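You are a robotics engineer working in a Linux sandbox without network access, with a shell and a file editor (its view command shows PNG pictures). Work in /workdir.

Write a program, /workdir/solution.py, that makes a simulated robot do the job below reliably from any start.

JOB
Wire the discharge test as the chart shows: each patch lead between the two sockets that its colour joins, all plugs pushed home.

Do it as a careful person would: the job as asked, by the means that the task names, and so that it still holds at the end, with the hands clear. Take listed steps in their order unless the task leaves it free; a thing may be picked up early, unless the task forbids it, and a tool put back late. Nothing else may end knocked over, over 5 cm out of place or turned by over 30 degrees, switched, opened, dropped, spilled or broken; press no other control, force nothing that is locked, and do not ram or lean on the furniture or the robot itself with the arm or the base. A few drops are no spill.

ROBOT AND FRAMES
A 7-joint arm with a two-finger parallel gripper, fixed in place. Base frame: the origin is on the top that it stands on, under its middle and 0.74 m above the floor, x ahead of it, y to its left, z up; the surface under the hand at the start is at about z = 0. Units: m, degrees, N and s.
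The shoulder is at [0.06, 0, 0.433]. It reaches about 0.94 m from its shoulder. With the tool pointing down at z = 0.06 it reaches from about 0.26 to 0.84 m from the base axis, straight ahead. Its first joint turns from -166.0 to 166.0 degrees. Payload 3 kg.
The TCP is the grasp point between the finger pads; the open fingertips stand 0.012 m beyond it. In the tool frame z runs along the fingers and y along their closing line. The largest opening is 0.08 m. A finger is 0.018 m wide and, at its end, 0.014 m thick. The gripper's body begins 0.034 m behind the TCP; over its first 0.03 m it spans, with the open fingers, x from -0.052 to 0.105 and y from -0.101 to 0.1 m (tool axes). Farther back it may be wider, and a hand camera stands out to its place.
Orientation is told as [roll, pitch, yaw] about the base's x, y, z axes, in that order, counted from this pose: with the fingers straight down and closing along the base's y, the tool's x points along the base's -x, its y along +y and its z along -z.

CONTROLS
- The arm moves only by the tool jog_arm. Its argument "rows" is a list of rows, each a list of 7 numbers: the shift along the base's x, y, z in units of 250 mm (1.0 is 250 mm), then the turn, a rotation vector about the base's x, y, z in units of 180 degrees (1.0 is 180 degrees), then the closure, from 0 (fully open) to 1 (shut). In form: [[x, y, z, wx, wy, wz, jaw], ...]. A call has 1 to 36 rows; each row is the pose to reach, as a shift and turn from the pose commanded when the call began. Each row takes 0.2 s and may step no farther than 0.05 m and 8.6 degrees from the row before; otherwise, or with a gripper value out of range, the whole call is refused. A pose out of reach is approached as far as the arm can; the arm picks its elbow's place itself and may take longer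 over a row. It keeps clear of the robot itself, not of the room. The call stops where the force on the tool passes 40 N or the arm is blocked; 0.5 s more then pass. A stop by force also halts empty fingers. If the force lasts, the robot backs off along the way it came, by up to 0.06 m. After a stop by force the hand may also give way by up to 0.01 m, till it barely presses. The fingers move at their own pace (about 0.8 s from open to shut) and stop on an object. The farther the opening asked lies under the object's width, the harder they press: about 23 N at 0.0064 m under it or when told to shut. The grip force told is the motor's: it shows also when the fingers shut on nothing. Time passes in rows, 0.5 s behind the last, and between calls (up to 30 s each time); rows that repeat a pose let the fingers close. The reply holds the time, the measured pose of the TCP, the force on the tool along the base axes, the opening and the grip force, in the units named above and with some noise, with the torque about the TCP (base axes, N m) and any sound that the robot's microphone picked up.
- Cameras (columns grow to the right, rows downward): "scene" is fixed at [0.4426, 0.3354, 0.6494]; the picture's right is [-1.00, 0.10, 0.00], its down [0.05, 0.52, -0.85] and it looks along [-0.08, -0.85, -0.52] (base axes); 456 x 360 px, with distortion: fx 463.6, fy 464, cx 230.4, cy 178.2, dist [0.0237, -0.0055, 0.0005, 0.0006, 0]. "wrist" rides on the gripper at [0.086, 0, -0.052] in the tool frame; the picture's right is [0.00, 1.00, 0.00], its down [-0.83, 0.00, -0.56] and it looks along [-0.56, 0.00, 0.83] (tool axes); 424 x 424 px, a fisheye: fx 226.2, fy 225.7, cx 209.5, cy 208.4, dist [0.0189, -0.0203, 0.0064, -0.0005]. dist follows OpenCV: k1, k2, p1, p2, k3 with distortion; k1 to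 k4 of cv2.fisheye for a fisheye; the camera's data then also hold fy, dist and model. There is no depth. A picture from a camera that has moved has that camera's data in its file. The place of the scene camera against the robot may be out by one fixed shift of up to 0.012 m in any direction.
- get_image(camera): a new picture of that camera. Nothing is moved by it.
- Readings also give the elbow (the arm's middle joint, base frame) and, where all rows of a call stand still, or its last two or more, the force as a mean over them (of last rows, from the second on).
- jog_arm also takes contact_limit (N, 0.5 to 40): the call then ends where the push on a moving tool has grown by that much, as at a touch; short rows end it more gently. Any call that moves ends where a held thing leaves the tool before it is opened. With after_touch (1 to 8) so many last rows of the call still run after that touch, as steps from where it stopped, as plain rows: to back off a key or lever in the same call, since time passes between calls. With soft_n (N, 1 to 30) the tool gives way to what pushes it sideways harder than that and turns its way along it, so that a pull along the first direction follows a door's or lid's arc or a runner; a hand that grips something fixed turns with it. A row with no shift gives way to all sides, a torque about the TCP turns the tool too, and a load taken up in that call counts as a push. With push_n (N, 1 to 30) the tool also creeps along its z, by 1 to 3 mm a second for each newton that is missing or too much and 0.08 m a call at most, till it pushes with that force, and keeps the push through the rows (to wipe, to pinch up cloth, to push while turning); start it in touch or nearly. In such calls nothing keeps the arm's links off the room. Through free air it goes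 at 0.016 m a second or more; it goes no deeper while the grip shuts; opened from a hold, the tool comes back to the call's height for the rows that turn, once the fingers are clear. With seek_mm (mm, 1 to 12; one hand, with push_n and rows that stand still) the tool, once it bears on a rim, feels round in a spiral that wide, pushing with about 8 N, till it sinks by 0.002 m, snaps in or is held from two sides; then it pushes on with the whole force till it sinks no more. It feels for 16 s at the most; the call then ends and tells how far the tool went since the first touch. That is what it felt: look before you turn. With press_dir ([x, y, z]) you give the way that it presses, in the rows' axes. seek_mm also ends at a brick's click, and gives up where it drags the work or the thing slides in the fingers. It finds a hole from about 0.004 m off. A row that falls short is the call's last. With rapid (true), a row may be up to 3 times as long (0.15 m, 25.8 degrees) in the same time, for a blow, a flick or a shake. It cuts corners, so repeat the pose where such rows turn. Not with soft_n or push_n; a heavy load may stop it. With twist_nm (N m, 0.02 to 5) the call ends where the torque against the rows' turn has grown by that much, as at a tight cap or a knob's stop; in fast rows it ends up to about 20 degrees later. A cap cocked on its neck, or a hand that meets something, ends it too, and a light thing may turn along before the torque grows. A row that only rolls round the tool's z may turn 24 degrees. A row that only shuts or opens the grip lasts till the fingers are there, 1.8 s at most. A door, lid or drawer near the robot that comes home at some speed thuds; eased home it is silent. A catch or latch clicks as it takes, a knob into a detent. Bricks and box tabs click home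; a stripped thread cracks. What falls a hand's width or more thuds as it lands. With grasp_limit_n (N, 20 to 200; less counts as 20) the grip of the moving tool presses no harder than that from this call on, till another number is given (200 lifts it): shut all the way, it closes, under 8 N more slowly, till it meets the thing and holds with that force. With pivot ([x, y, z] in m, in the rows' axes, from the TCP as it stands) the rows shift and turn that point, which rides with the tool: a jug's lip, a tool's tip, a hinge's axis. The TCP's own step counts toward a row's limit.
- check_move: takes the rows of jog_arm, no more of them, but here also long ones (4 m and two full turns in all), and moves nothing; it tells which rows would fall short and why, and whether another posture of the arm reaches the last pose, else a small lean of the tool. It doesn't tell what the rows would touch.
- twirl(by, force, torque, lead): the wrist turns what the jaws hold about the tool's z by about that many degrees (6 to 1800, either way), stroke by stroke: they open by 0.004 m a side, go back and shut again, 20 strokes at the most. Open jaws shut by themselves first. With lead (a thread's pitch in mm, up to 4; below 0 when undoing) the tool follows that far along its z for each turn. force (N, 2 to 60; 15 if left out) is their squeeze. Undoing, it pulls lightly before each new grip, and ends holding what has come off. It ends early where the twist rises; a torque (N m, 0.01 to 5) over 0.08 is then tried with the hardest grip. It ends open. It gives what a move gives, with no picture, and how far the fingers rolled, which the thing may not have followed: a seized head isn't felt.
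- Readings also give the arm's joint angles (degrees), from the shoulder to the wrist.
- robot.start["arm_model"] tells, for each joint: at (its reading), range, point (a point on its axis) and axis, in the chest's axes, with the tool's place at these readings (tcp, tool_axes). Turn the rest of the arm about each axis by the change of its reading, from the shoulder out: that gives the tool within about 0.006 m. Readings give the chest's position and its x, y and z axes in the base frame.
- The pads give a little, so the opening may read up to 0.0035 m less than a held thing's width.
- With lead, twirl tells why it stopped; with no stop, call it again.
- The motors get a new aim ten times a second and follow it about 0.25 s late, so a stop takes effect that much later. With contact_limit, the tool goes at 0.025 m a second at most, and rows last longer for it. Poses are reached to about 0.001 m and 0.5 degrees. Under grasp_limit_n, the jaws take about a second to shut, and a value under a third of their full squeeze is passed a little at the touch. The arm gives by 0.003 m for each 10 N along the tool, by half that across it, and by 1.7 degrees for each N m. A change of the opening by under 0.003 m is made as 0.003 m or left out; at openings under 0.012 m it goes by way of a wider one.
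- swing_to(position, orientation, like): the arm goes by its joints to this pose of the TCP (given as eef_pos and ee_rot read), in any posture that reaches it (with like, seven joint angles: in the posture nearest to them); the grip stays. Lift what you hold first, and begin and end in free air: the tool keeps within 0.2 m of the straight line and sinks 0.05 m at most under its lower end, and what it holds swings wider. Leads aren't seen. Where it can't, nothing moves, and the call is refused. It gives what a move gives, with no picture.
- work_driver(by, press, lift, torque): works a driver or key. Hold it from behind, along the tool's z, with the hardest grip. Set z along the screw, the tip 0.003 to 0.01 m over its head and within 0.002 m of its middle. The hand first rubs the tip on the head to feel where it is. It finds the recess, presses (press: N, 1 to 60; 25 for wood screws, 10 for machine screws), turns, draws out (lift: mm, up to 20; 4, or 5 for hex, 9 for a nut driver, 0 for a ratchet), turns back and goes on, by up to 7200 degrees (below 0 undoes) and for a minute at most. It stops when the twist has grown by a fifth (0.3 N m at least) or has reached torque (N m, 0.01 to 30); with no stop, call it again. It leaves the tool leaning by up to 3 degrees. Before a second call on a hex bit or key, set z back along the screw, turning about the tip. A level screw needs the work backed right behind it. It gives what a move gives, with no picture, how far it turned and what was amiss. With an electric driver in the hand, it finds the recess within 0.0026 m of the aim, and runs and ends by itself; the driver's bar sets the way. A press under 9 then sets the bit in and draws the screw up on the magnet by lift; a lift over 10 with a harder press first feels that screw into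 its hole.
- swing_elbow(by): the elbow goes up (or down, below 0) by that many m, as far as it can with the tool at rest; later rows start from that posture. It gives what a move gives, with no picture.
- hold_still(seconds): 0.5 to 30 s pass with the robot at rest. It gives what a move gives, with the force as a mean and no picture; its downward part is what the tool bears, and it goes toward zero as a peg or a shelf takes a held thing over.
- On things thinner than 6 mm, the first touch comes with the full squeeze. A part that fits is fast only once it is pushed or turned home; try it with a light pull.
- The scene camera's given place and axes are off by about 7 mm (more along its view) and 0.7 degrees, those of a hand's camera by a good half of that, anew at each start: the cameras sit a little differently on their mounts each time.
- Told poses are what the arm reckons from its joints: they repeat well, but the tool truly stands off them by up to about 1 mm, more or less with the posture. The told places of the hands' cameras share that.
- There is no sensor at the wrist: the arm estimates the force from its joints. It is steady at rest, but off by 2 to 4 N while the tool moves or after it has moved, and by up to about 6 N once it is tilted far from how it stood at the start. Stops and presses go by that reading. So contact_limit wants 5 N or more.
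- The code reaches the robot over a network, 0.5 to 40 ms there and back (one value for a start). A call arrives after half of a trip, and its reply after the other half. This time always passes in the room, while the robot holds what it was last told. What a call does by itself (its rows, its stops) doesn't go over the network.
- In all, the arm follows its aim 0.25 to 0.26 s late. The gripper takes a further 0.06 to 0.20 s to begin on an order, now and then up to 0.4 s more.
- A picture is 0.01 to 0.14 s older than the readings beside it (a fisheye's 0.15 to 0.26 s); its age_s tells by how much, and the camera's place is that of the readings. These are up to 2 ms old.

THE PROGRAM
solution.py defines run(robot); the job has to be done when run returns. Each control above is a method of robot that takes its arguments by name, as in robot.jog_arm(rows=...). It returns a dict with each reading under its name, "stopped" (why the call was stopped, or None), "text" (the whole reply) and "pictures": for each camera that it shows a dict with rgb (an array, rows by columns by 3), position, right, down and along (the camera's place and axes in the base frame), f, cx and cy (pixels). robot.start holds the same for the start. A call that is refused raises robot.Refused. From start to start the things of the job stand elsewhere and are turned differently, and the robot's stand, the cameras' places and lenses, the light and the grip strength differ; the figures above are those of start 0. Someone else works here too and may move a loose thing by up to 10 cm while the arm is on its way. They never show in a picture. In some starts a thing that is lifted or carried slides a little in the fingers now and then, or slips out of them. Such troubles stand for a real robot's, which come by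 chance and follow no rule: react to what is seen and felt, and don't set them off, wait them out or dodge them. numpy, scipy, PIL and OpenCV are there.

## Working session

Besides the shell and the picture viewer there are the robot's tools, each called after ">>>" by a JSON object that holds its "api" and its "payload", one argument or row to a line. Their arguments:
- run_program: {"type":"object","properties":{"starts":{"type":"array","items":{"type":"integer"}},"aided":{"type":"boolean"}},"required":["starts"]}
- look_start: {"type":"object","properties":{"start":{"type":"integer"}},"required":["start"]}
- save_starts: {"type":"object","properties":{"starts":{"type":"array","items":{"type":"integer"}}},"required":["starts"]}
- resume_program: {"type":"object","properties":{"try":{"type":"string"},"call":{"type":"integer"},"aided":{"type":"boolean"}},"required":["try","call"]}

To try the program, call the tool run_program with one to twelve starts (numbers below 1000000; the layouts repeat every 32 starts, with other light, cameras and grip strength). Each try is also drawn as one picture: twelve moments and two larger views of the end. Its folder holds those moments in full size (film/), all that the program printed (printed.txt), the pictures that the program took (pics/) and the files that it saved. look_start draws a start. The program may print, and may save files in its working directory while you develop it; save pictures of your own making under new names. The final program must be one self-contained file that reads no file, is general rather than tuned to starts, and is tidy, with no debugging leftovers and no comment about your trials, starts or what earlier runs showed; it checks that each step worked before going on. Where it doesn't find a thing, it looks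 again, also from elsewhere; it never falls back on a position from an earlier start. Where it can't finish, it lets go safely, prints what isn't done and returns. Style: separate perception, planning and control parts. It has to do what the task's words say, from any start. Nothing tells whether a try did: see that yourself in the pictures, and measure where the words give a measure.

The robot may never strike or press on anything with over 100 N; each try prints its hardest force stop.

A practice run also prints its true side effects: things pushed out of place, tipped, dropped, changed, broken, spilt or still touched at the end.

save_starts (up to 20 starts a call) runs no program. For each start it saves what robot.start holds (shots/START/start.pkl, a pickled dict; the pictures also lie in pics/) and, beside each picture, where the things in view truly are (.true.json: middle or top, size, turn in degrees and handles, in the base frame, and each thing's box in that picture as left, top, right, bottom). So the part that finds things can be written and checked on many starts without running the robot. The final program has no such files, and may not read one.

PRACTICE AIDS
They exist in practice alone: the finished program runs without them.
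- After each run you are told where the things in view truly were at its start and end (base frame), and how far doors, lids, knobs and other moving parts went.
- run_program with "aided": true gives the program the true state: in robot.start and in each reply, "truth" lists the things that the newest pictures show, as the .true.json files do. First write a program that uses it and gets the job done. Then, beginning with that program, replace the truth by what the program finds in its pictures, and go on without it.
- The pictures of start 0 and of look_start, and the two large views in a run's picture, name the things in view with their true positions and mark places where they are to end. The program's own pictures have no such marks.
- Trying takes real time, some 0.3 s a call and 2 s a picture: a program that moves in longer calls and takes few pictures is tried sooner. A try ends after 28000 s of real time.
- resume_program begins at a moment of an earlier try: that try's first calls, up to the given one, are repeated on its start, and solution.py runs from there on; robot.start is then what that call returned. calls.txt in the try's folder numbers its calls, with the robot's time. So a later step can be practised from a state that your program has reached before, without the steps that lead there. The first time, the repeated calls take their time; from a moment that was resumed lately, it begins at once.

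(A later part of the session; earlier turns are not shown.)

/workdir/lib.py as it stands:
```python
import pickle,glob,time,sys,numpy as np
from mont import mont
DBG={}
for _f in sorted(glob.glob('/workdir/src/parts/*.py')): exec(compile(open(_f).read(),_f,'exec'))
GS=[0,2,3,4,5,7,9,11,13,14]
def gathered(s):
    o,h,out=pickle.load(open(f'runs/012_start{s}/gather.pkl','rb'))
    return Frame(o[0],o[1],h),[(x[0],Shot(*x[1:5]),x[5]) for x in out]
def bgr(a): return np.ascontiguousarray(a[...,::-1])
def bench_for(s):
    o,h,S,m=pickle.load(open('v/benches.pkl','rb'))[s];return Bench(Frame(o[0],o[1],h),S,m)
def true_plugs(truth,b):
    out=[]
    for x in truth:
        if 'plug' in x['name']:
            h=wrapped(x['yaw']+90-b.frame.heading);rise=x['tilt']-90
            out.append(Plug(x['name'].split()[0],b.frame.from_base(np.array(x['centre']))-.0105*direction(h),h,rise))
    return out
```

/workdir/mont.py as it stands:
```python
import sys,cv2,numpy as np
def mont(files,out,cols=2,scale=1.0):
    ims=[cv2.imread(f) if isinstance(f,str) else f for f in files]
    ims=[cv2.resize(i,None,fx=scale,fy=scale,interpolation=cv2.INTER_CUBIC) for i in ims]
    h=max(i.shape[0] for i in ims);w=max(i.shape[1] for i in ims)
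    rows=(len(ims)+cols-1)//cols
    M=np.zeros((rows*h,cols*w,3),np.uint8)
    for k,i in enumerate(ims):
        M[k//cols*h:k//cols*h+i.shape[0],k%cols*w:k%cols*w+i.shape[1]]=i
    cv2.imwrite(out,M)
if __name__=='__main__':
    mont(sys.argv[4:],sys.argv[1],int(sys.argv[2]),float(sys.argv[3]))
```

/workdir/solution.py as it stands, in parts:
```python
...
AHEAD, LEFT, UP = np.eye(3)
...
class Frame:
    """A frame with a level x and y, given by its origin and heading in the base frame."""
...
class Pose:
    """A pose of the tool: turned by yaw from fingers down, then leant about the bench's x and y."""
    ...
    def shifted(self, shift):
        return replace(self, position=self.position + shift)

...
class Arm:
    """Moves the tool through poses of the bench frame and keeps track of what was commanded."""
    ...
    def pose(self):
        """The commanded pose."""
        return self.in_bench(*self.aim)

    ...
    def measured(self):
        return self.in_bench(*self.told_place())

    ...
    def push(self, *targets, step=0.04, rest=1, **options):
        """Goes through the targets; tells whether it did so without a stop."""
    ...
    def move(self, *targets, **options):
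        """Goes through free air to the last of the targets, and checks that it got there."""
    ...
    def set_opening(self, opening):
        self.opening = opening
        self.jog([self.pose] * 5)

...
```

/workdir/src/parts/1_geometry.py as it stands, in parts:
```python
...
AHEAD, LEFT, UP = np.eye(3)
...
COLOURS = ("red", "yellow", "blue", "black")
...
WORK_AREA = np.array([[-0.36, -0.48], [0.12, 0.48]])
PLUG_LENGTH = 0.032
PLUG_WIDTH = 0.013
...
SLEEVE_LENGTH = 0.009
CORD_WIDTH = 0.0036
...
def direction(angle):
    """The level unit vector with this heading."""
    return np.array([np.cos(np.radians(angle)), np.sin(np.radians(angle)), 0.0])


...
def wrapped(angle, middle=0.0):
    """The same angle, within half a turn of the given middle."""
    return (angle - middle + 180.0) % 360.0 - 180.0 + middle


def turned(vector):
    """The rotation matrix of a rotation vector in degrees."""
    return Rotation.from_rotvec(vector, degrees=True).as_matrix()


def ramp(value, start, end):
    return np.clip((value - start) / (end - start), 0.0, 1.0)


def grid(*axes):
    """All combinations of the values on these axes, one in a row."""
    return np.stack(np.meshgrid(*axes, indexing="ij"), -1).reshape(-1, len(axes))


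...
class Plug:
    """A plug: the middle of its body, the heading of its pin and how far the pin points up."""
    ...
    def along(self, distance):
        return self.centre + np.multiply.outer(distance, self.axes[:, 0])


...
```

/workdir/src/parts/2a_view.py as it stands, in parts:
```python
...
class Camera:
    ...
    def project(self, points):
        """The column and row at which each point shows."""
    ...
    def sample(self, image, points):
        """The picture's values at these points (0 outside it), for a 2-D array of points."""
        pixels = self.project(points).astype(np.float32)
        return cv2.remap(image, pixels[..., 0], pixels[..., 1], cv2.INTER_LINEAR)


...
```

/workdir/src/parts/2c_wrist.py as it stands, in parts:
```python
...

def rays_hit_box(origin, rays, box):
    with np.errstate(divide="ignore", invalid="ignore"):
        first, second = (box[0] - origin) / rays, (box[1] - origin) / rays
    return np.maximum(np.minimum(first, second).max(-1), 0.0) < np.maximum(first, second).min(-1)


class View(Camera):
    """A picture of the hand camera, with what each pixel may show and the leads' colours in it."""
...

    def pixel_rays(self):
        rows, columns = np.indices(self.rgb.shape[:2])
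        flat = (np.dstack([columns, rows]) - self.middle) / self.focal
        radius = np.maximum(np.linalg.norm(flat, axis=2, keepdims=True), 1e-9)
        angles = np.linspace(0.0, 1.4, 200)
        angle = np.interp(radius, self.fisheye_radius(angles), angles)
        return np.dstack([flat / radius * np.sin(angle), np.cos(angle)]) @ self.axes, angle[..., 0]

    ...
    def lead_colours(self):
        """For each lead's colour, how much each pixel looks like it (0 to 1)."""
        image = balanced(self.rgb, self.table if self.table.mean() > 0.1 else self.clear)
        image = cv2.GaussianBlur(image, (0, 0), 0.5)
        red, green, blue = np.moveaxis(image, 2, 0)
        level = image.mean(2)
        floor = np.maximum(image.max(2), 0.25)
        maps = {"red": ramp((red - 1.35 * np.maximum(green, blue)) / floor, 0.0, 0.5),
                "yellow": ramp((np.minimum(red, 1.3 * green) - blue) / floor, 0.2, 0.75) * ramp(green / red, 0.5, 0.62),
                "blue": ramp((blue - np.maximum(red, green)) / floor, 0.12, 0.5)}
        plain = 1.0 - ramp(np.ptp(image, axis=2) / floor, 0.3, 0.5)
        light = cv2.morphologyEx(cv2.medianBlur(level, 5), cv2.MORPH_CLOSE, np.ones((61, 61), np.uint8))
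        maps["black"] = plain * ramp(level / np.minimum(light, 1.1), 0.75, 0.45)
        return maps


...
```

View /workdir/v/a.png

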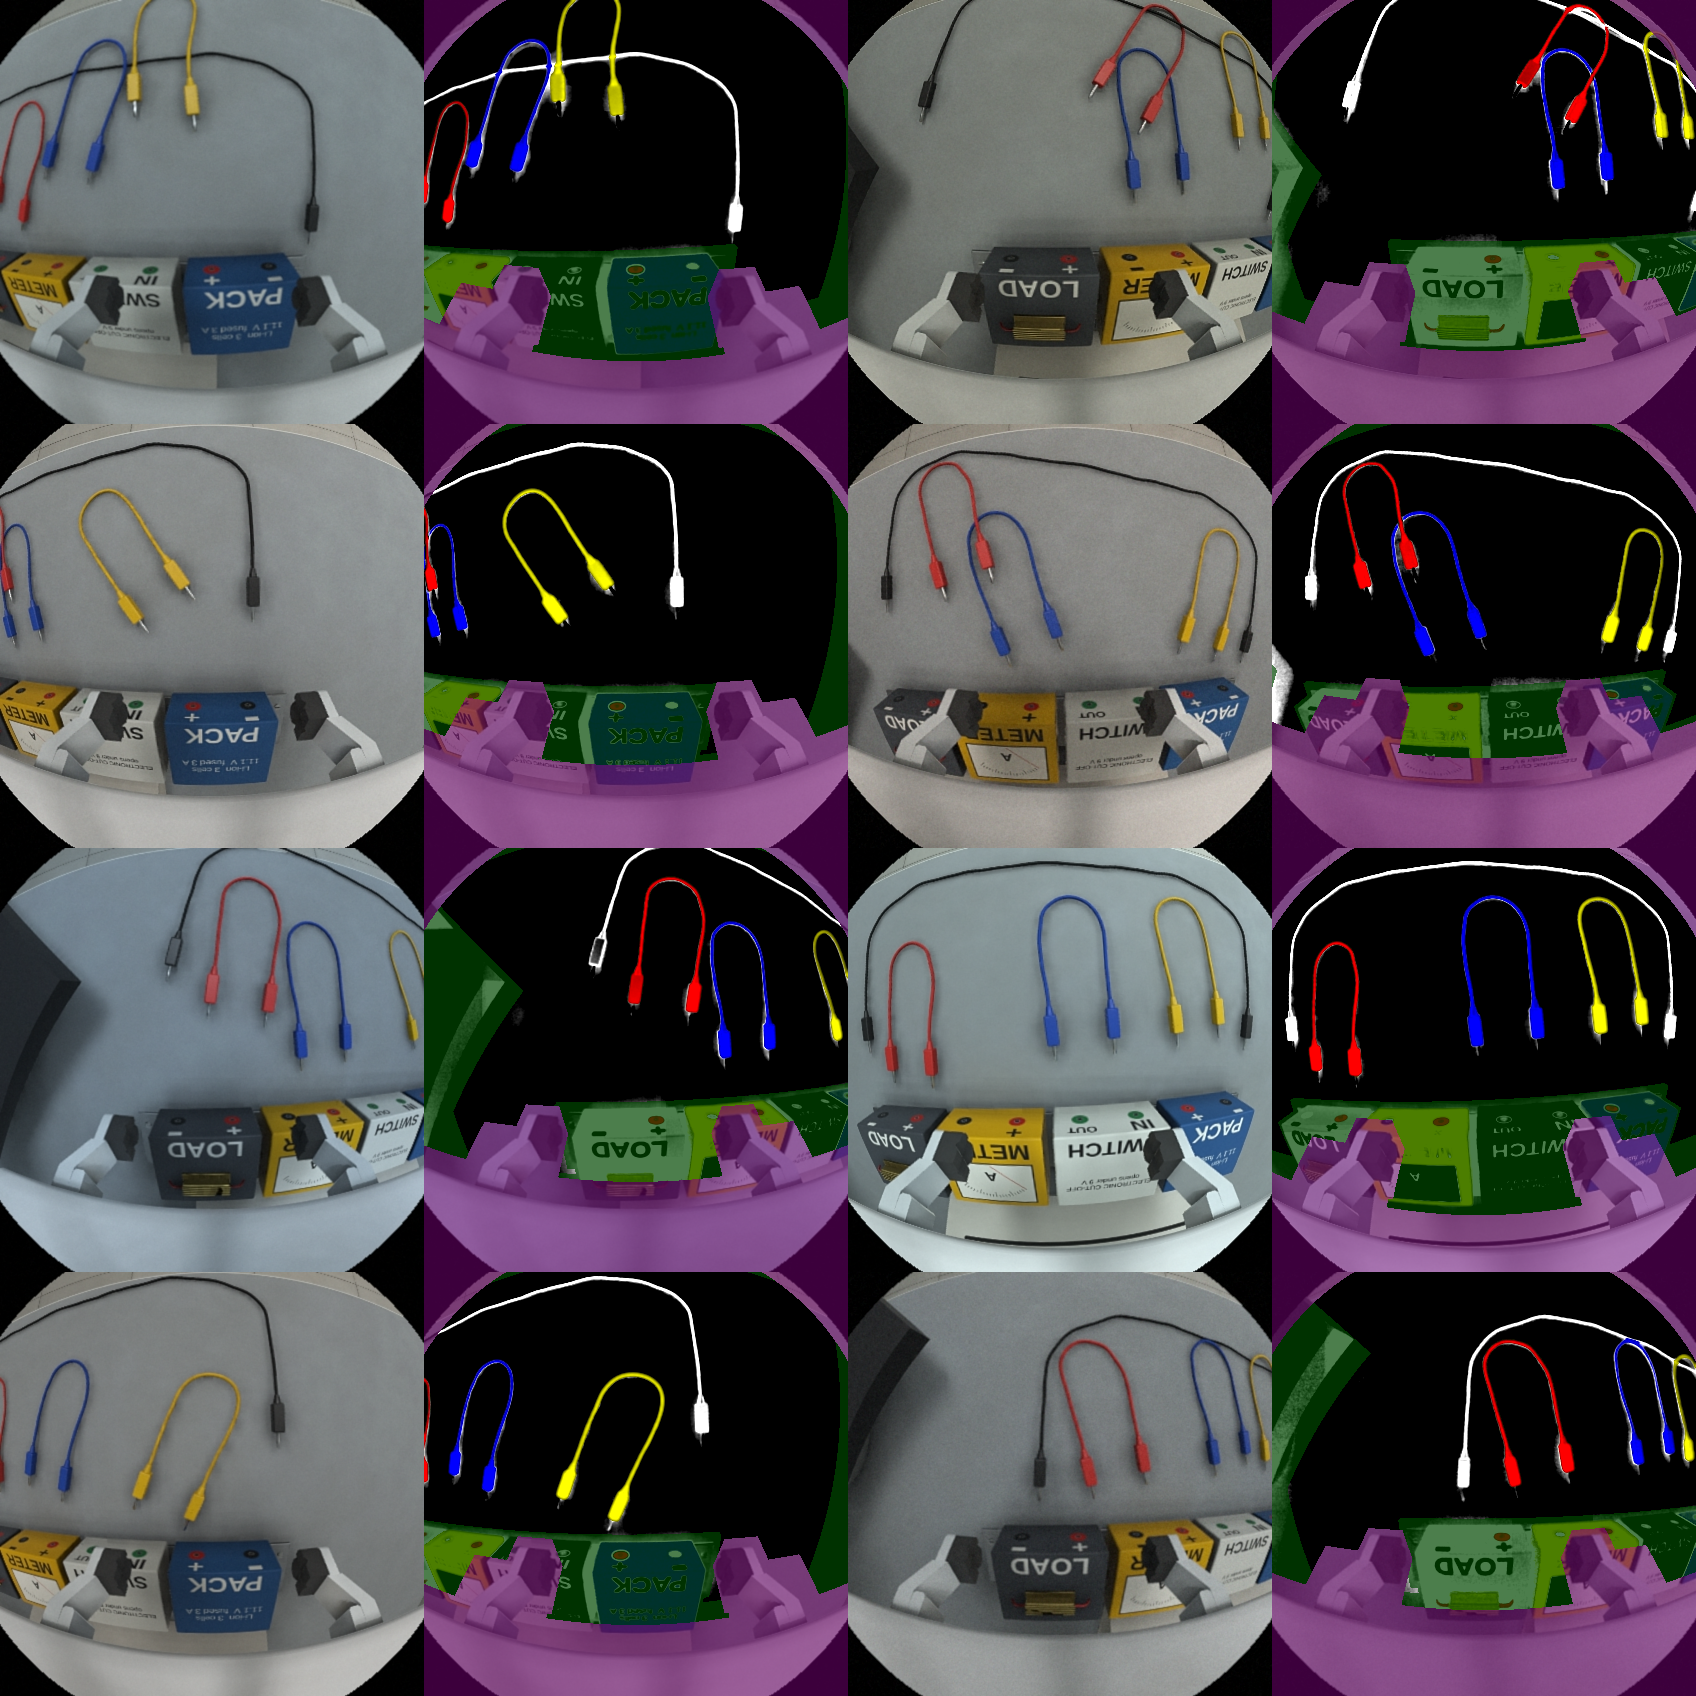

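```bash
cd /workdir; python3 - <<'E'
import re
p='src/parts/2c_wrist.py';s=open(p).read()
old=s[s.index('        plain = 1.0 - ramp'):s.index('        return maps')]
new='''        coloured = cv2.dilate(np.max(list(maps.values()), axis=0), disc(self.pixels_for(0.005)))
        light = cv2.morphologyEx(cv2.medianBlur(level, 5), cv2.MORPH_CLOSE, np.ones((61, 61), np.uint8))
        maps["black"] = ramp(level / np.minimum(light, 1.1), 0.75, 0.45) * ramp(coloured, 0.6, 0.3)
'''
s=s.replace(old,new)
s=s.replace('''    def pixel_rays(self):''','''    def pixels_for(self, size):
        """How many pixels a thing of this size spans on the table below the camera."""
        return size * self.focal[0] / max(self.position[2], 0.12)

    def on_table(self, colour):
        """A colour's map for things on the table; a gleam on a black plug is filled in."""
        seen = self.colours[colour] * self.table
        return cv2.morphologyEx(seen, cv2.MORPH_CLOSE, disc(self.pixels_for(0.011))) if colour == "black" else seen

    def pixel_rays(self):''')
s=s.replace('''def rays_hit_box''','''def disc(width):
    size = 2 * int(width / 2) + 1
    return cv2.getStructuringElement(cv2.MORPH_ELLIPSE, (size, size))


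def rays_hit_box''',1)
open(p,'w').write(s)
E
cat > src/parts/2d_plugs.py <<'E'

# ---- Plugs and cords -------------------------------------------------------------------


def plug_parts():
    """The corners of a plug's convex parts in its own axes: body, sleeve and the cord's start."""
    def tube(*rings):
        return np.array([(x, *(width / 2 * direction(angle)[:2])) for x, width in rings for angle in range(0, 360, 30)])

    back, side = -PLUG_LENGTH / 2, PLUG_WIDTH / 2
    return [grid([back, -back], [-side, side], [-side, side]),
            tube((back, 0.0095), (back - SLEEVE_LENGTH, 0.0055)),
            tube((back - SLEEVE_LENGTH, CORD_WIDTH), (back - SLEEVE_LENGTH - 0.008, CORD_WIDTH))]


PLUG_PARTS = plug_parts()


def outline_distance(view, plug, pixels):
    """How many pixels each of these lies outside the plug's outline (below 0 inside it)."""
    distances, axes = [], plug.axes
    for part in PLUG_PARTS:
        corners = view.project(plug.centre + part @ axes.T)
        hull = corners[cv2.convexHull(corners.astype(np.float32), returnPoints=False).ravel()]
        normals = (np.roll(hull, -1, axis=0) - hull) @ np.array([[0.0, -1.0], [1.0, 0.0]])
        normals /= np.linalg.norm(normals, axis=1, keepdims=True) + 1e-9
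        distances.append((pixels @ normals.T - (hull * normals).sum(1)).max(1))
    return np.min(distances, axis=0)


def pixels_round(view, plug, margin):
    """The pixels on a plug and within a margin (m) round it."""
    reach = max(3.0, margin * view.focal[0] / np.linalg.norm(plug.centre - view.position))
    corners = view.project(plug.centre + np.vstack(PLUG_PARTS[:2]) @ plug.axes.T)
    size = np.array(view.rgb.shape[1::-1])
    low, high = np.clip([corners.min(0) - reach, corners.max(0) + reach], 0, size).astype(int)
    pixels = grid(np.arange(low[0], high[0]), np.arange(low[1], high[1]))
    return pixels[outline_distance(view, plug, pixels) < reach]


def fit_plug(plug, evidence, spread):
    """Fits a plug's outline to pictures, and scores the fit (1 is best, 0 if too little shows).

    evidence holds (view, how much each pixel has the plug's colour, which pixels count).
    spread tells how far the plug may be from the guess: along its pin, across it, in height,
    in heading and in rise; a 0 keeps that figure."""
    spread = np.array([*spread, 0.7])
    free, guess = spread > 0, plug

    def changed(values):
        change = np.zeros(6)
        change[free] = values * spread[free]
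        centre = guess.centre + turned(guess.heading * UP) @ change[:3]
        return Plug(guess.colour, centre, guess.heading + change[3], guess.rise + change[4]), change[5]

    def misfit(values):
        candidate, swell = changed(values)
        errors = [(0.5 - 0.5 * np.tanh(outline_distance(view, candidate, pixels) - swell) - seen) * weight
                  for view, pixels, seen, weight in patches]
        return np.concatenate([*errors, values])

    values = np.zeros(free.sum())
    for margin in (0.006, 0.004):
        patches = []
        for view, colour, counts in evidence:
            pixels = pixels_round(view, plug, margin)
            counted = pixels[counts[pixels[:, 1], pixels[:, 0]]]
            if len(counted) > max(60, 0.4 * len(pixels)):
                patches.append((view, counted, colour[counted[:, 1], counted[:, 0]], 8.0 / len(pixels) ** 0.25))
        if not patches:
            return replace(plug, score=0.0)
        values = least_squares(misfit, values, max_nfev=15, xtol=1e-3, ftol=1e-3).x
        plug, swell = changed(values)

    scores = []
    for view, pixels, seen, _ in patches:
        distance = outline_distance(view, plug, pixels) - swell
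        inside, outside = seen[distance < -1.0], seen[distance > 1.0]
        scores.append(inside.mean() - outside.mean() if min(len(inside), len(outside)) > 10 else 0.0)
    DBG['swell']=swell
    return replace(plug, score=float(np.mean(sorted(scores)[-2:])))


class TableMap:
    """The table from above, pieced together from views: where each lead's colour shows."""

    CELL = 0.0015

    def __init__(self, views, seated=()):
        self.views = views
        self.x, self.y = (np.arange(low, high, self.CELL) for low, high in WORK_AREA.T)
        points = grid(self.x, self.y, [0.004]).reshape(len(self.x), len(self.y), 3)
        self.points = points[..., :2]
        usable = [view.table & ~self.pixels_of(view, seated) for view in views]
        steepness = np.array([(view.sample(mask.astype(np.float32), points) > 0.99) * view.position[2]
                              / np.linalg.norm(points - view.position, axis=2) for view, mask in zip(views, usable)])
        self.seen = steepness.max(0) > 0.4
        self.evidence, self.colours = {}, {}
        for colour in COLOURS:
            images = [view.on_table(colour) for view in views]
            layers = np.array([view.sample(image, points) for view, image in zip(views, images)])
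            self.colours[colour] = np.take_along_axis(layers, steepness.argmax(0)[None], 0)[0] * self.seen
            self.evidence[colour] = [(view, image, mask & ~self.covered(view, colour))
                                     for view, image, mask in zip(views, images, usable)]

    @staticmethod
    def pixels_of(view, plugs):
        mask = np.zeros(view.table.shape, bool)
        for plug in plugs:
            pixels = pixels_round(view, plug, 0.003)
            mask[pixels[:, 1], pixels[:, 0]] = True
        return mask

    @staticmethod
    def covered(view, colour):
        """The pixels that show another coloured lead, which may hide one of this colour."""
        return np.any([view.colours[other] > 0.4 for other in COLOURS if other not in (colour, "black")], axis=0)

    def value(self, layer, points):
        cells = (points[..., :2] - WORK_AREA[0]) / self.CELL
        return map_coordinates(layer, [cells[..., 0], cells[..., 1]], order=1)

    def cord_points(self, colours):
        return self.points[np.any([self.colours[colour] > 0.5 for colour in colours], axis=0)]

    def plug_guesses(self, colour):
        """Places and headings, best first, at which the map shows something like a plug."""
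        layer = self.colours[colour]
        kernel = disc(0.011 / self.CELL).astype(np.float32)
        spots = self.points[::2, ::2][cv2.filter2D(layer, -1, kernel / kernel.sum())[::2, ::2] > 0.6]
        headings = np.arange(-180.0, 180.0, 12.0)

        def values(along, across):
            offsets = (grid(along, across) @ [1, 1j]) * np.exp(1j * np.radians(headings))[:, None]
            return self.value(layer, spots[:, None, None] + np.dstack([offsets.real, offsets.imag]))

        scores = (values(np.linspace(-0.014, 0.014, 6), [-0.004, 0.0, 0.004]).mean(2)
                  - values(np.linspace(-0.02, 0.024, 7), [-0.012, 0.012]).mean(2)
                  - 0.3 * values([0.022, 0.026], [-0.004, 0.0, 0.004]).mean(2)
                  + 0.2 * values([-0.022, -0.027], [-0.002, 0.0, 0.002]).max(2)
                  + 0.2 * values([-0.045], np.linspace(-0.015, 0.015, 13)).max(2))
        guesses = []
        while len(guesses) < 4 and scores.size and scores.max() > 0.7:
            spot, heading = np.unravel_index(scores.argmax(), scores.shape)
            guesses.append(Plug(colour, np.append(spots[spot], PLUG_WIDTH / 2), headings[heading]))
            scores[np.linalg.norm(spots - spots[spot], axis=1) < 0.012] = 0.0
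        return guesses

    def loose_plugs(self, colour):
        """The plugs of this colour that lie on the table, the surest first."""
        fits = [fit_plug(guess, self.evidence[colour], (0.006, 0.006, 0.002, 15.0, 2.5))
                for guess in self.plug_guesses(colour)]
        plugs = []
        for fit in sorted(fits, key=lambda plug: -plug.score):
            if fit.score > 0.6 and all(np.linalg.norm(fit.centre - plug.centre) > 0.0125 for plug in plugs):
                plugs.append(fit)
        DBG['fits']=fits
        return plugs

E
cat > t_plugs.py <<'E'
exec(open('lib.py').read())
E=[]
for s in GS:
    f,o=gathered(s);b=bench_for(s);t0=time.time()
    M=TableMap([View(x[1],b) for x in o[8:11]]);t1=time.time()
    T=true_plugs(o[0][2],b)+true_plugs(o[9][2],b)+true_plugs(o[10][2],b)+true_plugs(o[8][2],b);line=''
    for c in COLOURS:
        P=M.loose_plugs(c);line+=f' | {c[:3]} '+','.join('%.2f'%p.score for p in DBG['fits'])
        for p in P:
            t=min([t for t in T if t.colour==c],key=lambda t:np.linalg.norm(t.centre-p.centre))
            e=np.r_[1000*(p.centre-t.centre)@turned(t.heading*UP),wrapped(p.heading-t.heading),p.rise-t.rise];E.append(e)
            if np.abs(e).max()>3: line+=' ERR'+str(np.round(e,1))
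    print(s,round(t1-t0,1),round(time.time()-t1,1),line)
E=np.array(E);print(len(E),np.round(np.median(E,0),2),np.round(E.std(0),2))
E
python3 t_plugs.py
```

```text
0 1.1 2.4  | red 0.99,0.98,0.99,0.90 | yel 0.84,0.87,0.84,0.74 | blu 0.93,0.92,0.93,0.85 | bla 0.95,0.95,0.94,0.95
2 1.1 2.4  | red 0.98,0.99,0.98,0.88 | yel 0.91,0.91,0.91,0.81 | blu 0.97,0.96,0.97,0.96 | bla 0.95,0.81,0.79,0.90 ERR[-175.1  247.5   -4.   -99.     3.1] ERR[-178.   192.6    1.2   93.     0.8]
3 1.0 1.9  | red 0.99,0.97,0.99,0.97 | yel 0.96,0.94,0.97,0.94 | blu 0.98,0.97,0.97,0.98 | bla 0.93,0.90,0.90,0.93
4 1.0 1.8  | red 0.97,0.99,0.99,0.97 | yel 0.97,0.98,0.97,0.98 | blu 0.97,0.97,0.97,0.97 | bla 0.98,0.95,0.00,0.94
5 1.0 1.9  | red 0.98,0.92,0.98,0.88 | yel 0.96,0.94,0.94,0.96 | blu 0.96,0.97,0.96,0.97 | bla 0.95,0.95,0.79,0.97 ERR[ 3.4 -0.9 -1.8 -0.1  1. ]
7 0.9 1.8  | red 0.99,0.99,0.99,0.99 | yel 0.97,0.96,0.96,0.97 | blu 0.97,0.96,0.97,0.96 | bla 0.96,0.94,0.96,0.94
9 1.0 1.9  | red 0.99,0.99,0.99,0.99 ERR[ 3.1 -2.  -0.3 -0.8  0.3] | yel 0.97,0.96,0.88,0.96 | blu 0.97,0.97,0.88,0.89 ERR[ 3.3 -1.2 -0.3 -0.5  2. ] | bla 0.93,0.95,0.62,0.93 ERR[-181.5 -100.6   -3.2 -107.8   -2.1]
11 0.9 1.8  | red 0.99,0.99,0.99,0.99 | yel 0.94,0.95,0.94,0.95 | blu 0.95,0.94,0.95,0.94 | bla 0.97,0.92,0.97,0.58
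13 0.9 2.1  | red 0.97,0.98,0.97,0.98 | yel 0.93,0.93,0.84,0.87 | blu 0.95,0.96,0.95,0.96 | bla 0.97,0.87,0.69,0.70 ERR[ 1.6  0.8 -3.  -0.3 -0.4] ERR[-178.6 -217.    -1.9   80.7    5.9] ERR[-180.1 -229.9   -2.4  -99.    -4.9]
14 1.0 1.8  | red 0.99,0.99,0.99,0.99 | yel 0.97,0.95,0.97,0.84 | blu 0.97,0.97,0.97,0.97 | bla 0.93,0.92,0.67,0.93 ERR[ 1.1  0.4 -1.   1.5  3.7] ERR[-182.1  227.7   -2.6  102.1   -4.6]
86 [ 1.11  0.08 -0.13  0.3   0.88] [45.95 55.01  1.1  25.71  1.58]
```

```bash
cd /workdir; cat >> lib.py <<'E'
def show_map(M,plugs=(),truth=()):
    C=M.colours
    m=np.dstack([C['blue']+C['black'],C['yellow']+C['black'],C['red']+C['yellow']+C['black']])
    m=(np.clip(m,0,1)*200).astype(np.uint8);m[~M.seen]=(0,50,0);m=np.ascontiguousarray(m[::-1,::-1])
    px=lambda p:(int((M.y[-1]-p[1])/M.CELL),int((M.x[-1]-p[0])/M.CELL))
    for p in plugs: cv2.arrowedLine(m,px(p.along(-.016)),px(p.along(.036)),(0,255,0),1)
    for p in truth: cv2.circle(m,px(p.centre),2,(255,0,255),-1)
    return m
def crop(view,plug,img=None,half=40,k=4,outline=True):
    c=view.project(plug.centre).astype(int);im=bgr(view.rgb) if img is None else cv2.cvtColor((img*255).astype(np.uint8),cv2.COLOR_GRAY2BGR)
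    im=cv2.copyMakeBorder(im,300,300,300,300,0)[c[1]-half+300:c[1]+half+300,c[0]-half+300:c[0]+half+300]
    im=cv2.resize(im,None,fx=k,fy=k,interpolation=cv2.INTER_CUBIC)
    if outline:
      for part in PLUG_PARTS:
        q=(view.project(plug.centre+part@plug.axes.T)-c+half+.5)*k-.5
        cv2.polylines(im,[cv2.convexHull((q*16).astype(np.int32))],True,(0,255,0),1,cv2.LINE_AA,4)
    return im
E
python3 - <<'E'
exec(open('lib.py').read())
ims=[];cr=[]
for s in (2,13,9,14):
    f,o=gathered(s);b=bench_for(s)
    M=TableMap([View(x[1],b) for x in o[8:11]])
    P=[p for c in COLOURS for p in M.loose_plugs(c)]
    ims.append(show_map(M,P))
    for p in P[-3:]:
        v=min(M.views,key=lambda v:np.linalg.norm(v.position-p.centre));cr.append(crop(v,p,half=32,k=5))
mont(ims,'v/a.png',2,1.25);mont(cr,'v/b.png',5,1)
a,b=cv2.imread('v/a.png'),cv2.imread('v/b.png');cv2.imwrite('v/a.png',np.vstack([a[:,:1600],b[:,:1600]]))
E
```

```text
(no output)
```

View /workdir/v/a.png

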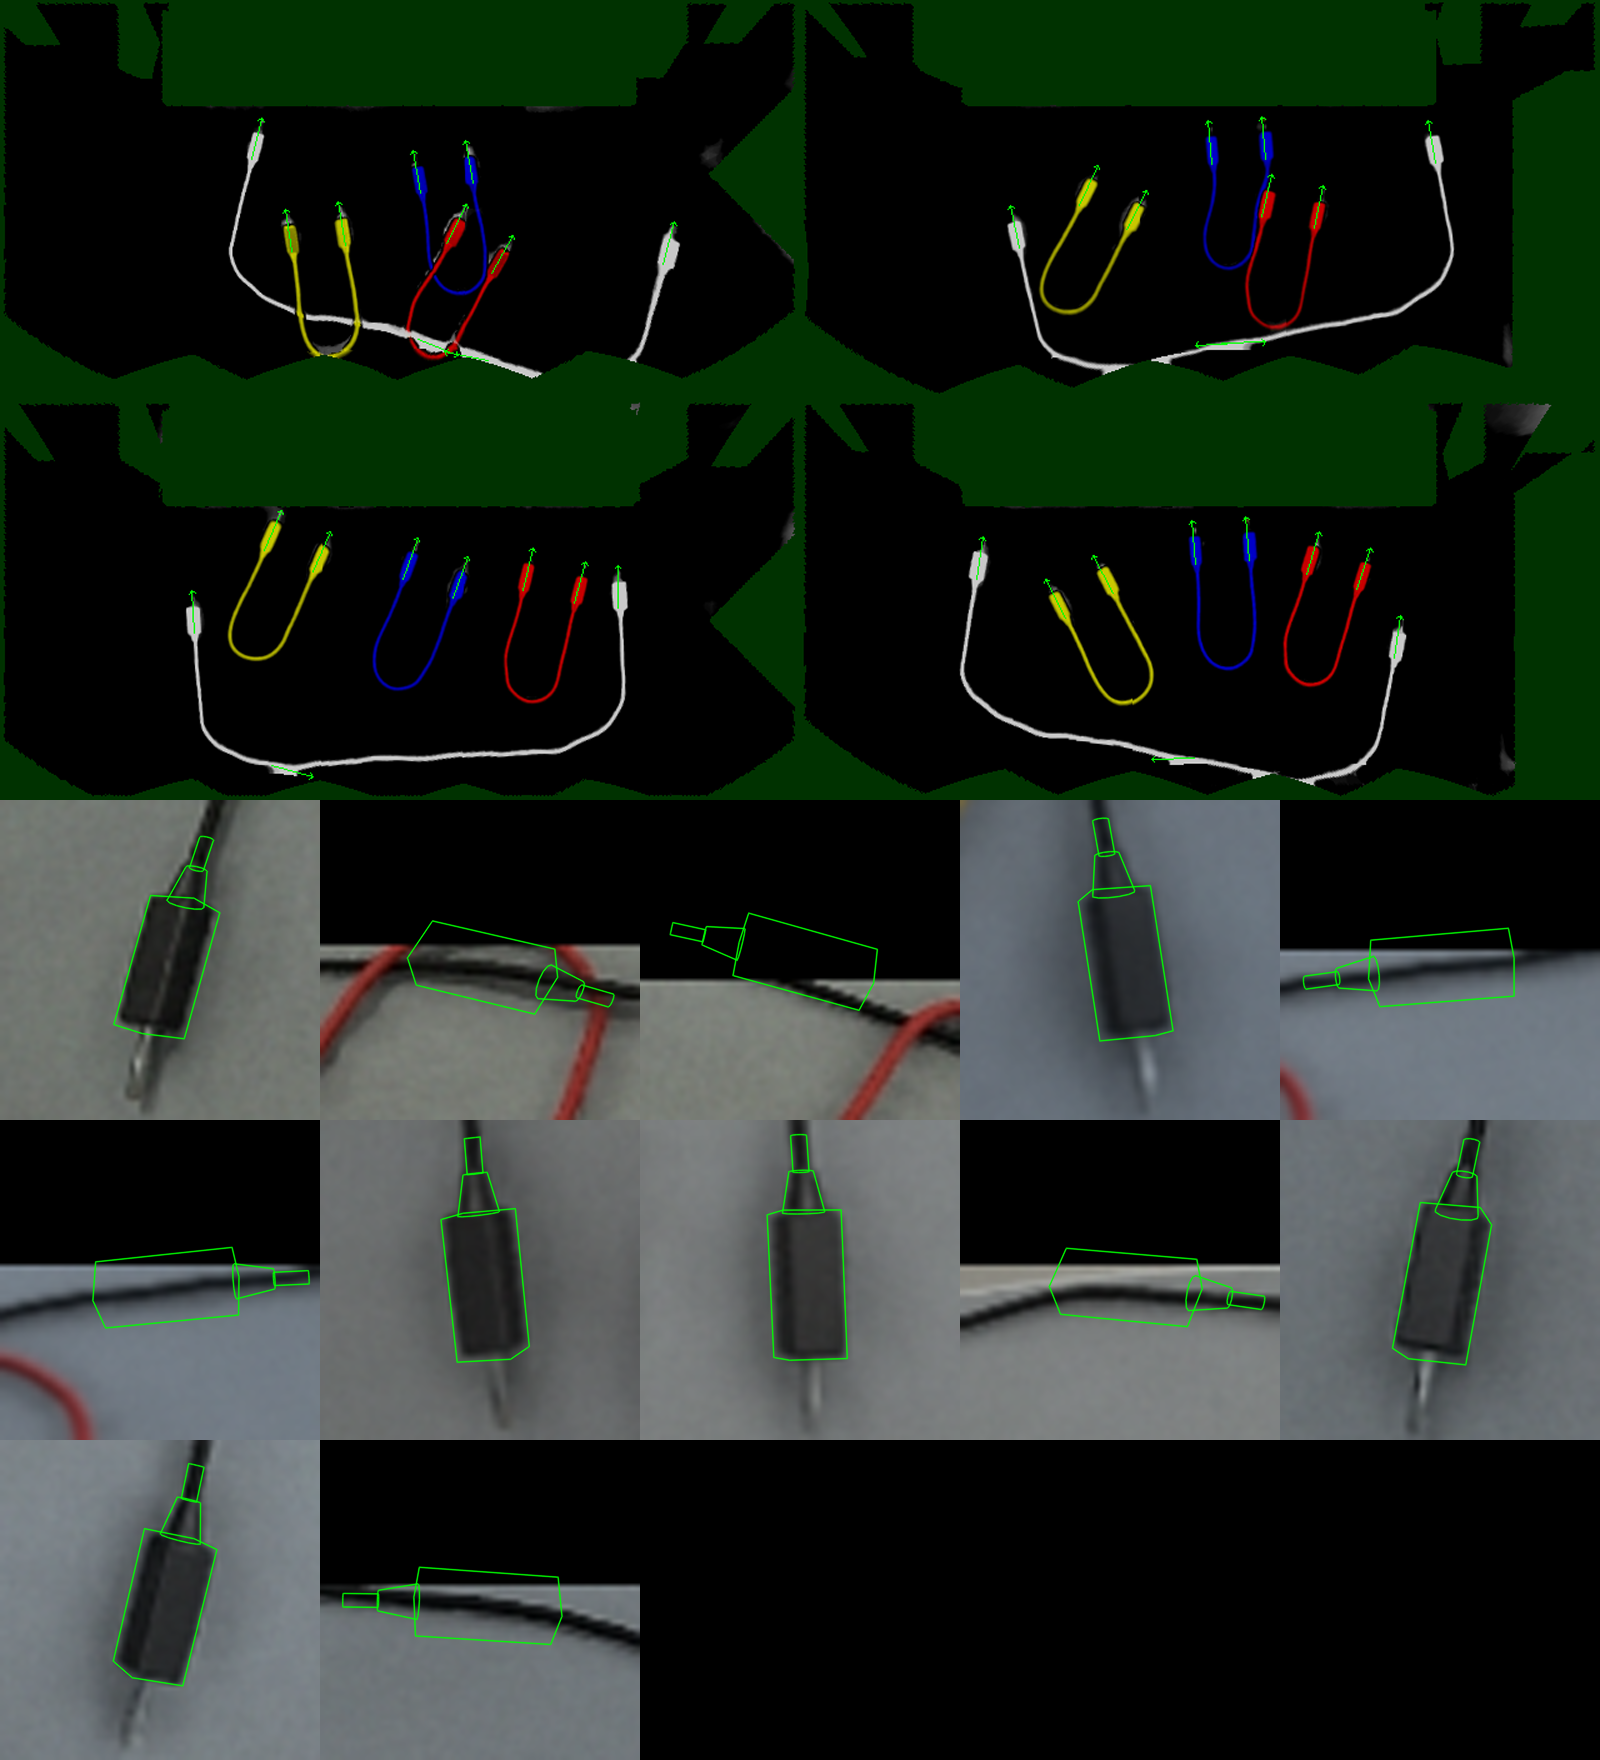

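```bash
cd /workdir; python3 - <<'E'
p='src/parts/2c_wrist.py';s=open(p).read()
s=s.replace('''        return cv2.morphologyEx(seen, cv2.MORPH_CLOSE, disc(self.pixels_for(0.011))) if colour == "black" else seen
''','''        if colour != "black":
            return seen
        return np.maximum(seen, cv2.morphologyEx(seen, cv2.MORPH_CLOSE, disc(self.pixels_for(0.011)), borderValue=0))
''')
open(p,'w').write(s)
p='src/parts/2d_plugs.py';s=open(p).read()
s=s.replace('''                  + 0.2 * values([-0.045], np.linspace(-0.015, 0.015, 13)).max(2))''','''                  + 0.2 * values([-0.045], np.linspace(-0.015, 0.015, 13)).max(2)
                  - 0.2 * values([0.045], np.linspace(-0.012, 0.012, 11)).max(2))''')
open(p,'w').write(s)
E
python3 t_plugs.py
(echo "DBG={}"; cat src/parts/*.py) > solution.py; cat >> solution.py <<'E'
def run(robot):
    arm=Arm(robot);arm.frame=Frame(*BENCH0)
    P=lambda x,y,z,*a:Pose(np.array([x,y,z]),*a)
    arm.move(P(-.1,0,.33));arm.set_opening(.02)
    for yaw in (0,20,40,70,-20,-40,-65):
        x=-(.102*abs(np.sin(np.radians(yaw)))+.053*np.cos(np.radians(yaw)))-.004
        arm.move(P(x,.12,.06,yaw));arm.move(P(x,.12,.0165,yaw),step=.01);F=arm.force
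        for i in range(25):
            arm.push(arm.pose.shifted(.002*AHEAD),rest=0)
            if (arm.force-F)[0]<-6:break
        print(yaw,np.round(arm.measured.position,4),np.round(arm.force-F,1),np.round(np.array(arm.reply['moment'])@arm.frame.axes,2),np.round(arm.reply['joint angles']))
        arm.move(P(x,.12,.0165,yaw),P(x,.12,.06,yaw))
E
python3 - <<'E'
import pickle
o,h,S,m=pickle.load(open('/workdir/v/benches.pkl','rb'))[0]
open('/workdir/solution.py','a').write(f'\nBENCH0={(float(o[0]),float(o[1]),float(h))}\n')
E
```

```text
0 1.1 1.9  | red 0.99,0.98,0.99,0.98 | yel 0.84,0.87,0.84,0.87 | blu 0.93,0.92,0.93,0.92 | bla 0.95,0.95,0.94,0.95
2 1.2 2.2  | red 0.98,0.99,0.98,0.88 | yel 0.91,0.91,0.91,0.90 | blu 0.97,0.96,0.97,0.96 | bla 0.95,0.90,0.95,0.95
3 1.0 1.9  | red 0.99,0.97,0.99,0.97 | yel 0.96,0.94,0.97,0.94 | blu 0.98,0.97,0.97,0.98 | bla 0.93,0.91,0.91,0.93
4 1.0 1.9  | red 0.97,0.99,0.99,0.97 | yel 0.97,0.98,0.97,0.98 | blu 0.97,0.97,0.97,0.97 | bla 0.98,0.95,0.00,0.94
5 1.0 1.9  | red 0.98,0.92,0.98,0.93 | yel 0.96,0.94,0.94,0.96 | blu 0.96,0.97,0.96,0.97 | bla 0.95,0.95,0.79,0.97 ERR[ 3.4 -0.9 -1.8 -0.1  1. ]
7 1.0 2.1  | red 0.99,0.99,0.99,0.99 | yel 0.97,0.96,0.96,0.97 | blu 0.97,0.96,0.97,0.96 | bla 0.96,0.94,0.96,0.94
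9 1.0 2.0  | red 0.99,0.99,0.99,0.99 ERR[ 3.1 -2.  -0.3 -0.8  0.3] | yel 0.97,0.96,0.96,0.96 | blu 0.97,0.97,0.96,0.97 ERR[ 3.3 -1.2 -0.3 -0.4  2. ] | bla 0.93,0.95,0.93,0.95
11 1.0 2.0  | red 0.99,0.99,0.99,0.99 | yel 0.94,0.95,0.94,0.95 | blu 0.95,0.94,0.95,0.94 | bla 0.97,0.92,0.97,0.92
13 1.1 2.1  | red 0.97,0.98,0.97,0.98 | yel 0.93,0.93,0.93,0.93 | blu 0.95,0.96,0.95,0.96 | bla 0.97,0.87,0.86,0.97 ERR[ 1.6  0.8 -3.  -0.3 -0.4]
14 1.0 1.7  | red 0.99,0.99,0.99,0.99 | yel 0.97,0.95,0.97,0.95 | blu 0.97,0.97,0.97,0.97 | bla 0.93,0.92,0.93,0.92 ERR[ 1.1  0.4 -1.   1.5  3.7]
80 [ 1.25  0.08 -0.09  0.3   0.91] [1.15 1.1  0.92 0.77 1.18]
```

>>> {"api": "run_program", "payload": {
  "starts": [0],
  "aided": true
}}

```text
start 0: the program ran to its end; ended at 125 s after 135 calls; force stops 0; side effects: none; picture: runs/013_start0/film.png
truly, at the start (base frame, m): red patch lead middle [0.294, -0.288, 0.003]; red banana plug middle [0.21, -0.348, 0.007], turned 107.0 degrees; red banana plug middle [0.191, -0.287, 0.007], turned 107.0 degrees; yellow patch lead middle [0.519, -0.354, 0.004]; yellow banana plug middle [0.462, -0.449, 0.007], turned 138.0 degrees; yellow banana plug middle [0.434, -0.391, 0.007], turned 136.0 degrees; blue patch lead middle [0.415, -0.335, 0.006]; blue banana plug middle [0.345, -0.402, 0.007], turned 112.0 degrees; blue banana plug middle [0.306, -0.346, 0.007], turned 109.0 degrees; black patch lead middle [0.396, -0.343, 0.002]; black banana plug middle [0.106, -0.27, 0.007], turned 134.0 degrees; black banana plug middle [0.462, -0.635, 0.007], turned 134.0 degrees; wiring chart middle [0.041, -0.587, 0.133], turned 131.0 degrees
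truly, at the end (base frame, m): red patch lead middle [0.294, -0.288, 0.003]; red banana plug middle [0.21, -0.348, 0.007], turned 107.0 degrees; red banana plug middle [0.191, -0.287, 0.007], turned 107.0 degrees; yellow patch lead middle [0.519, -0.354, 0.004]; yellow banana plug middle [0.462, -0.449, 0.007], turned 138.0 degrees; yellow banana plug middle [0.434, -0.391, 0.007], turned 136.0 degrees; blue patch lead middle [0.415, -0.335, 0.006]; blue banana plug middle [0.345, -0.402, 0.007], turned 112.0 degrees; blue banana plug middle [0.306, -0.346, 0.007], turned 109.0 degrees; black patch lead middle [0.396, -0.343, 0.002]; black banana plug middle [0.106, -0.27, 0.007], turned 134.0 degrees; black banana plug middle [0.462, -0.635, 0.007], turned 134.0 degrees; wiring chart middle [0.041, -0.587, 0.133], turned 131.0 degrees
0 [-0.0508  0.1201  0.0161] [-8.7 -0.8  0.7] [ 0.05 -0.52 -0.19] [-71.  54.  10. 106. -24.  21.  92.]
20 [-0.0508  0.1194  0.0157] [-8.3 -1.2  0. ] [ 0.13 -0.58 -0.1 ] [-74.  55.  13. 106. -30.  23.  76.]
40 [-0.0757  0.1198  0.0162] [-9.2  3.  -2.8] [-0.09 -0.47 -0.37] [-76.  55.  16. 106. -36.  23.  63.]
70 [-0.0982  0.1194  0.0162] [-7.1  2.1  0.3] [-0.06 -0.25 -0.1 ] [-79.  56.  21. 107. -44.  25.  39.]
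-20 [-0.0532  0.1194  0.0159] [-8.2 -0.7 -0.9] [ 0.01 -0.4  -0.04] [-60.  53.   1. 108.  -3.  19.  98.]
-40 [-0.0743  0.1186  0.0155] [-8.9 -2.7 -1.7] [ 0.1  -0.52  0.14] [-43.  54. -11. 108.  25.  20. 100.]
-65 [-0.0954  0.1194  0.0157] [-7.  -1.8 -2.2] [ 0.08 -0.5   0.01] [-25.  59. -26. 106.  52.  29. 112.]
```

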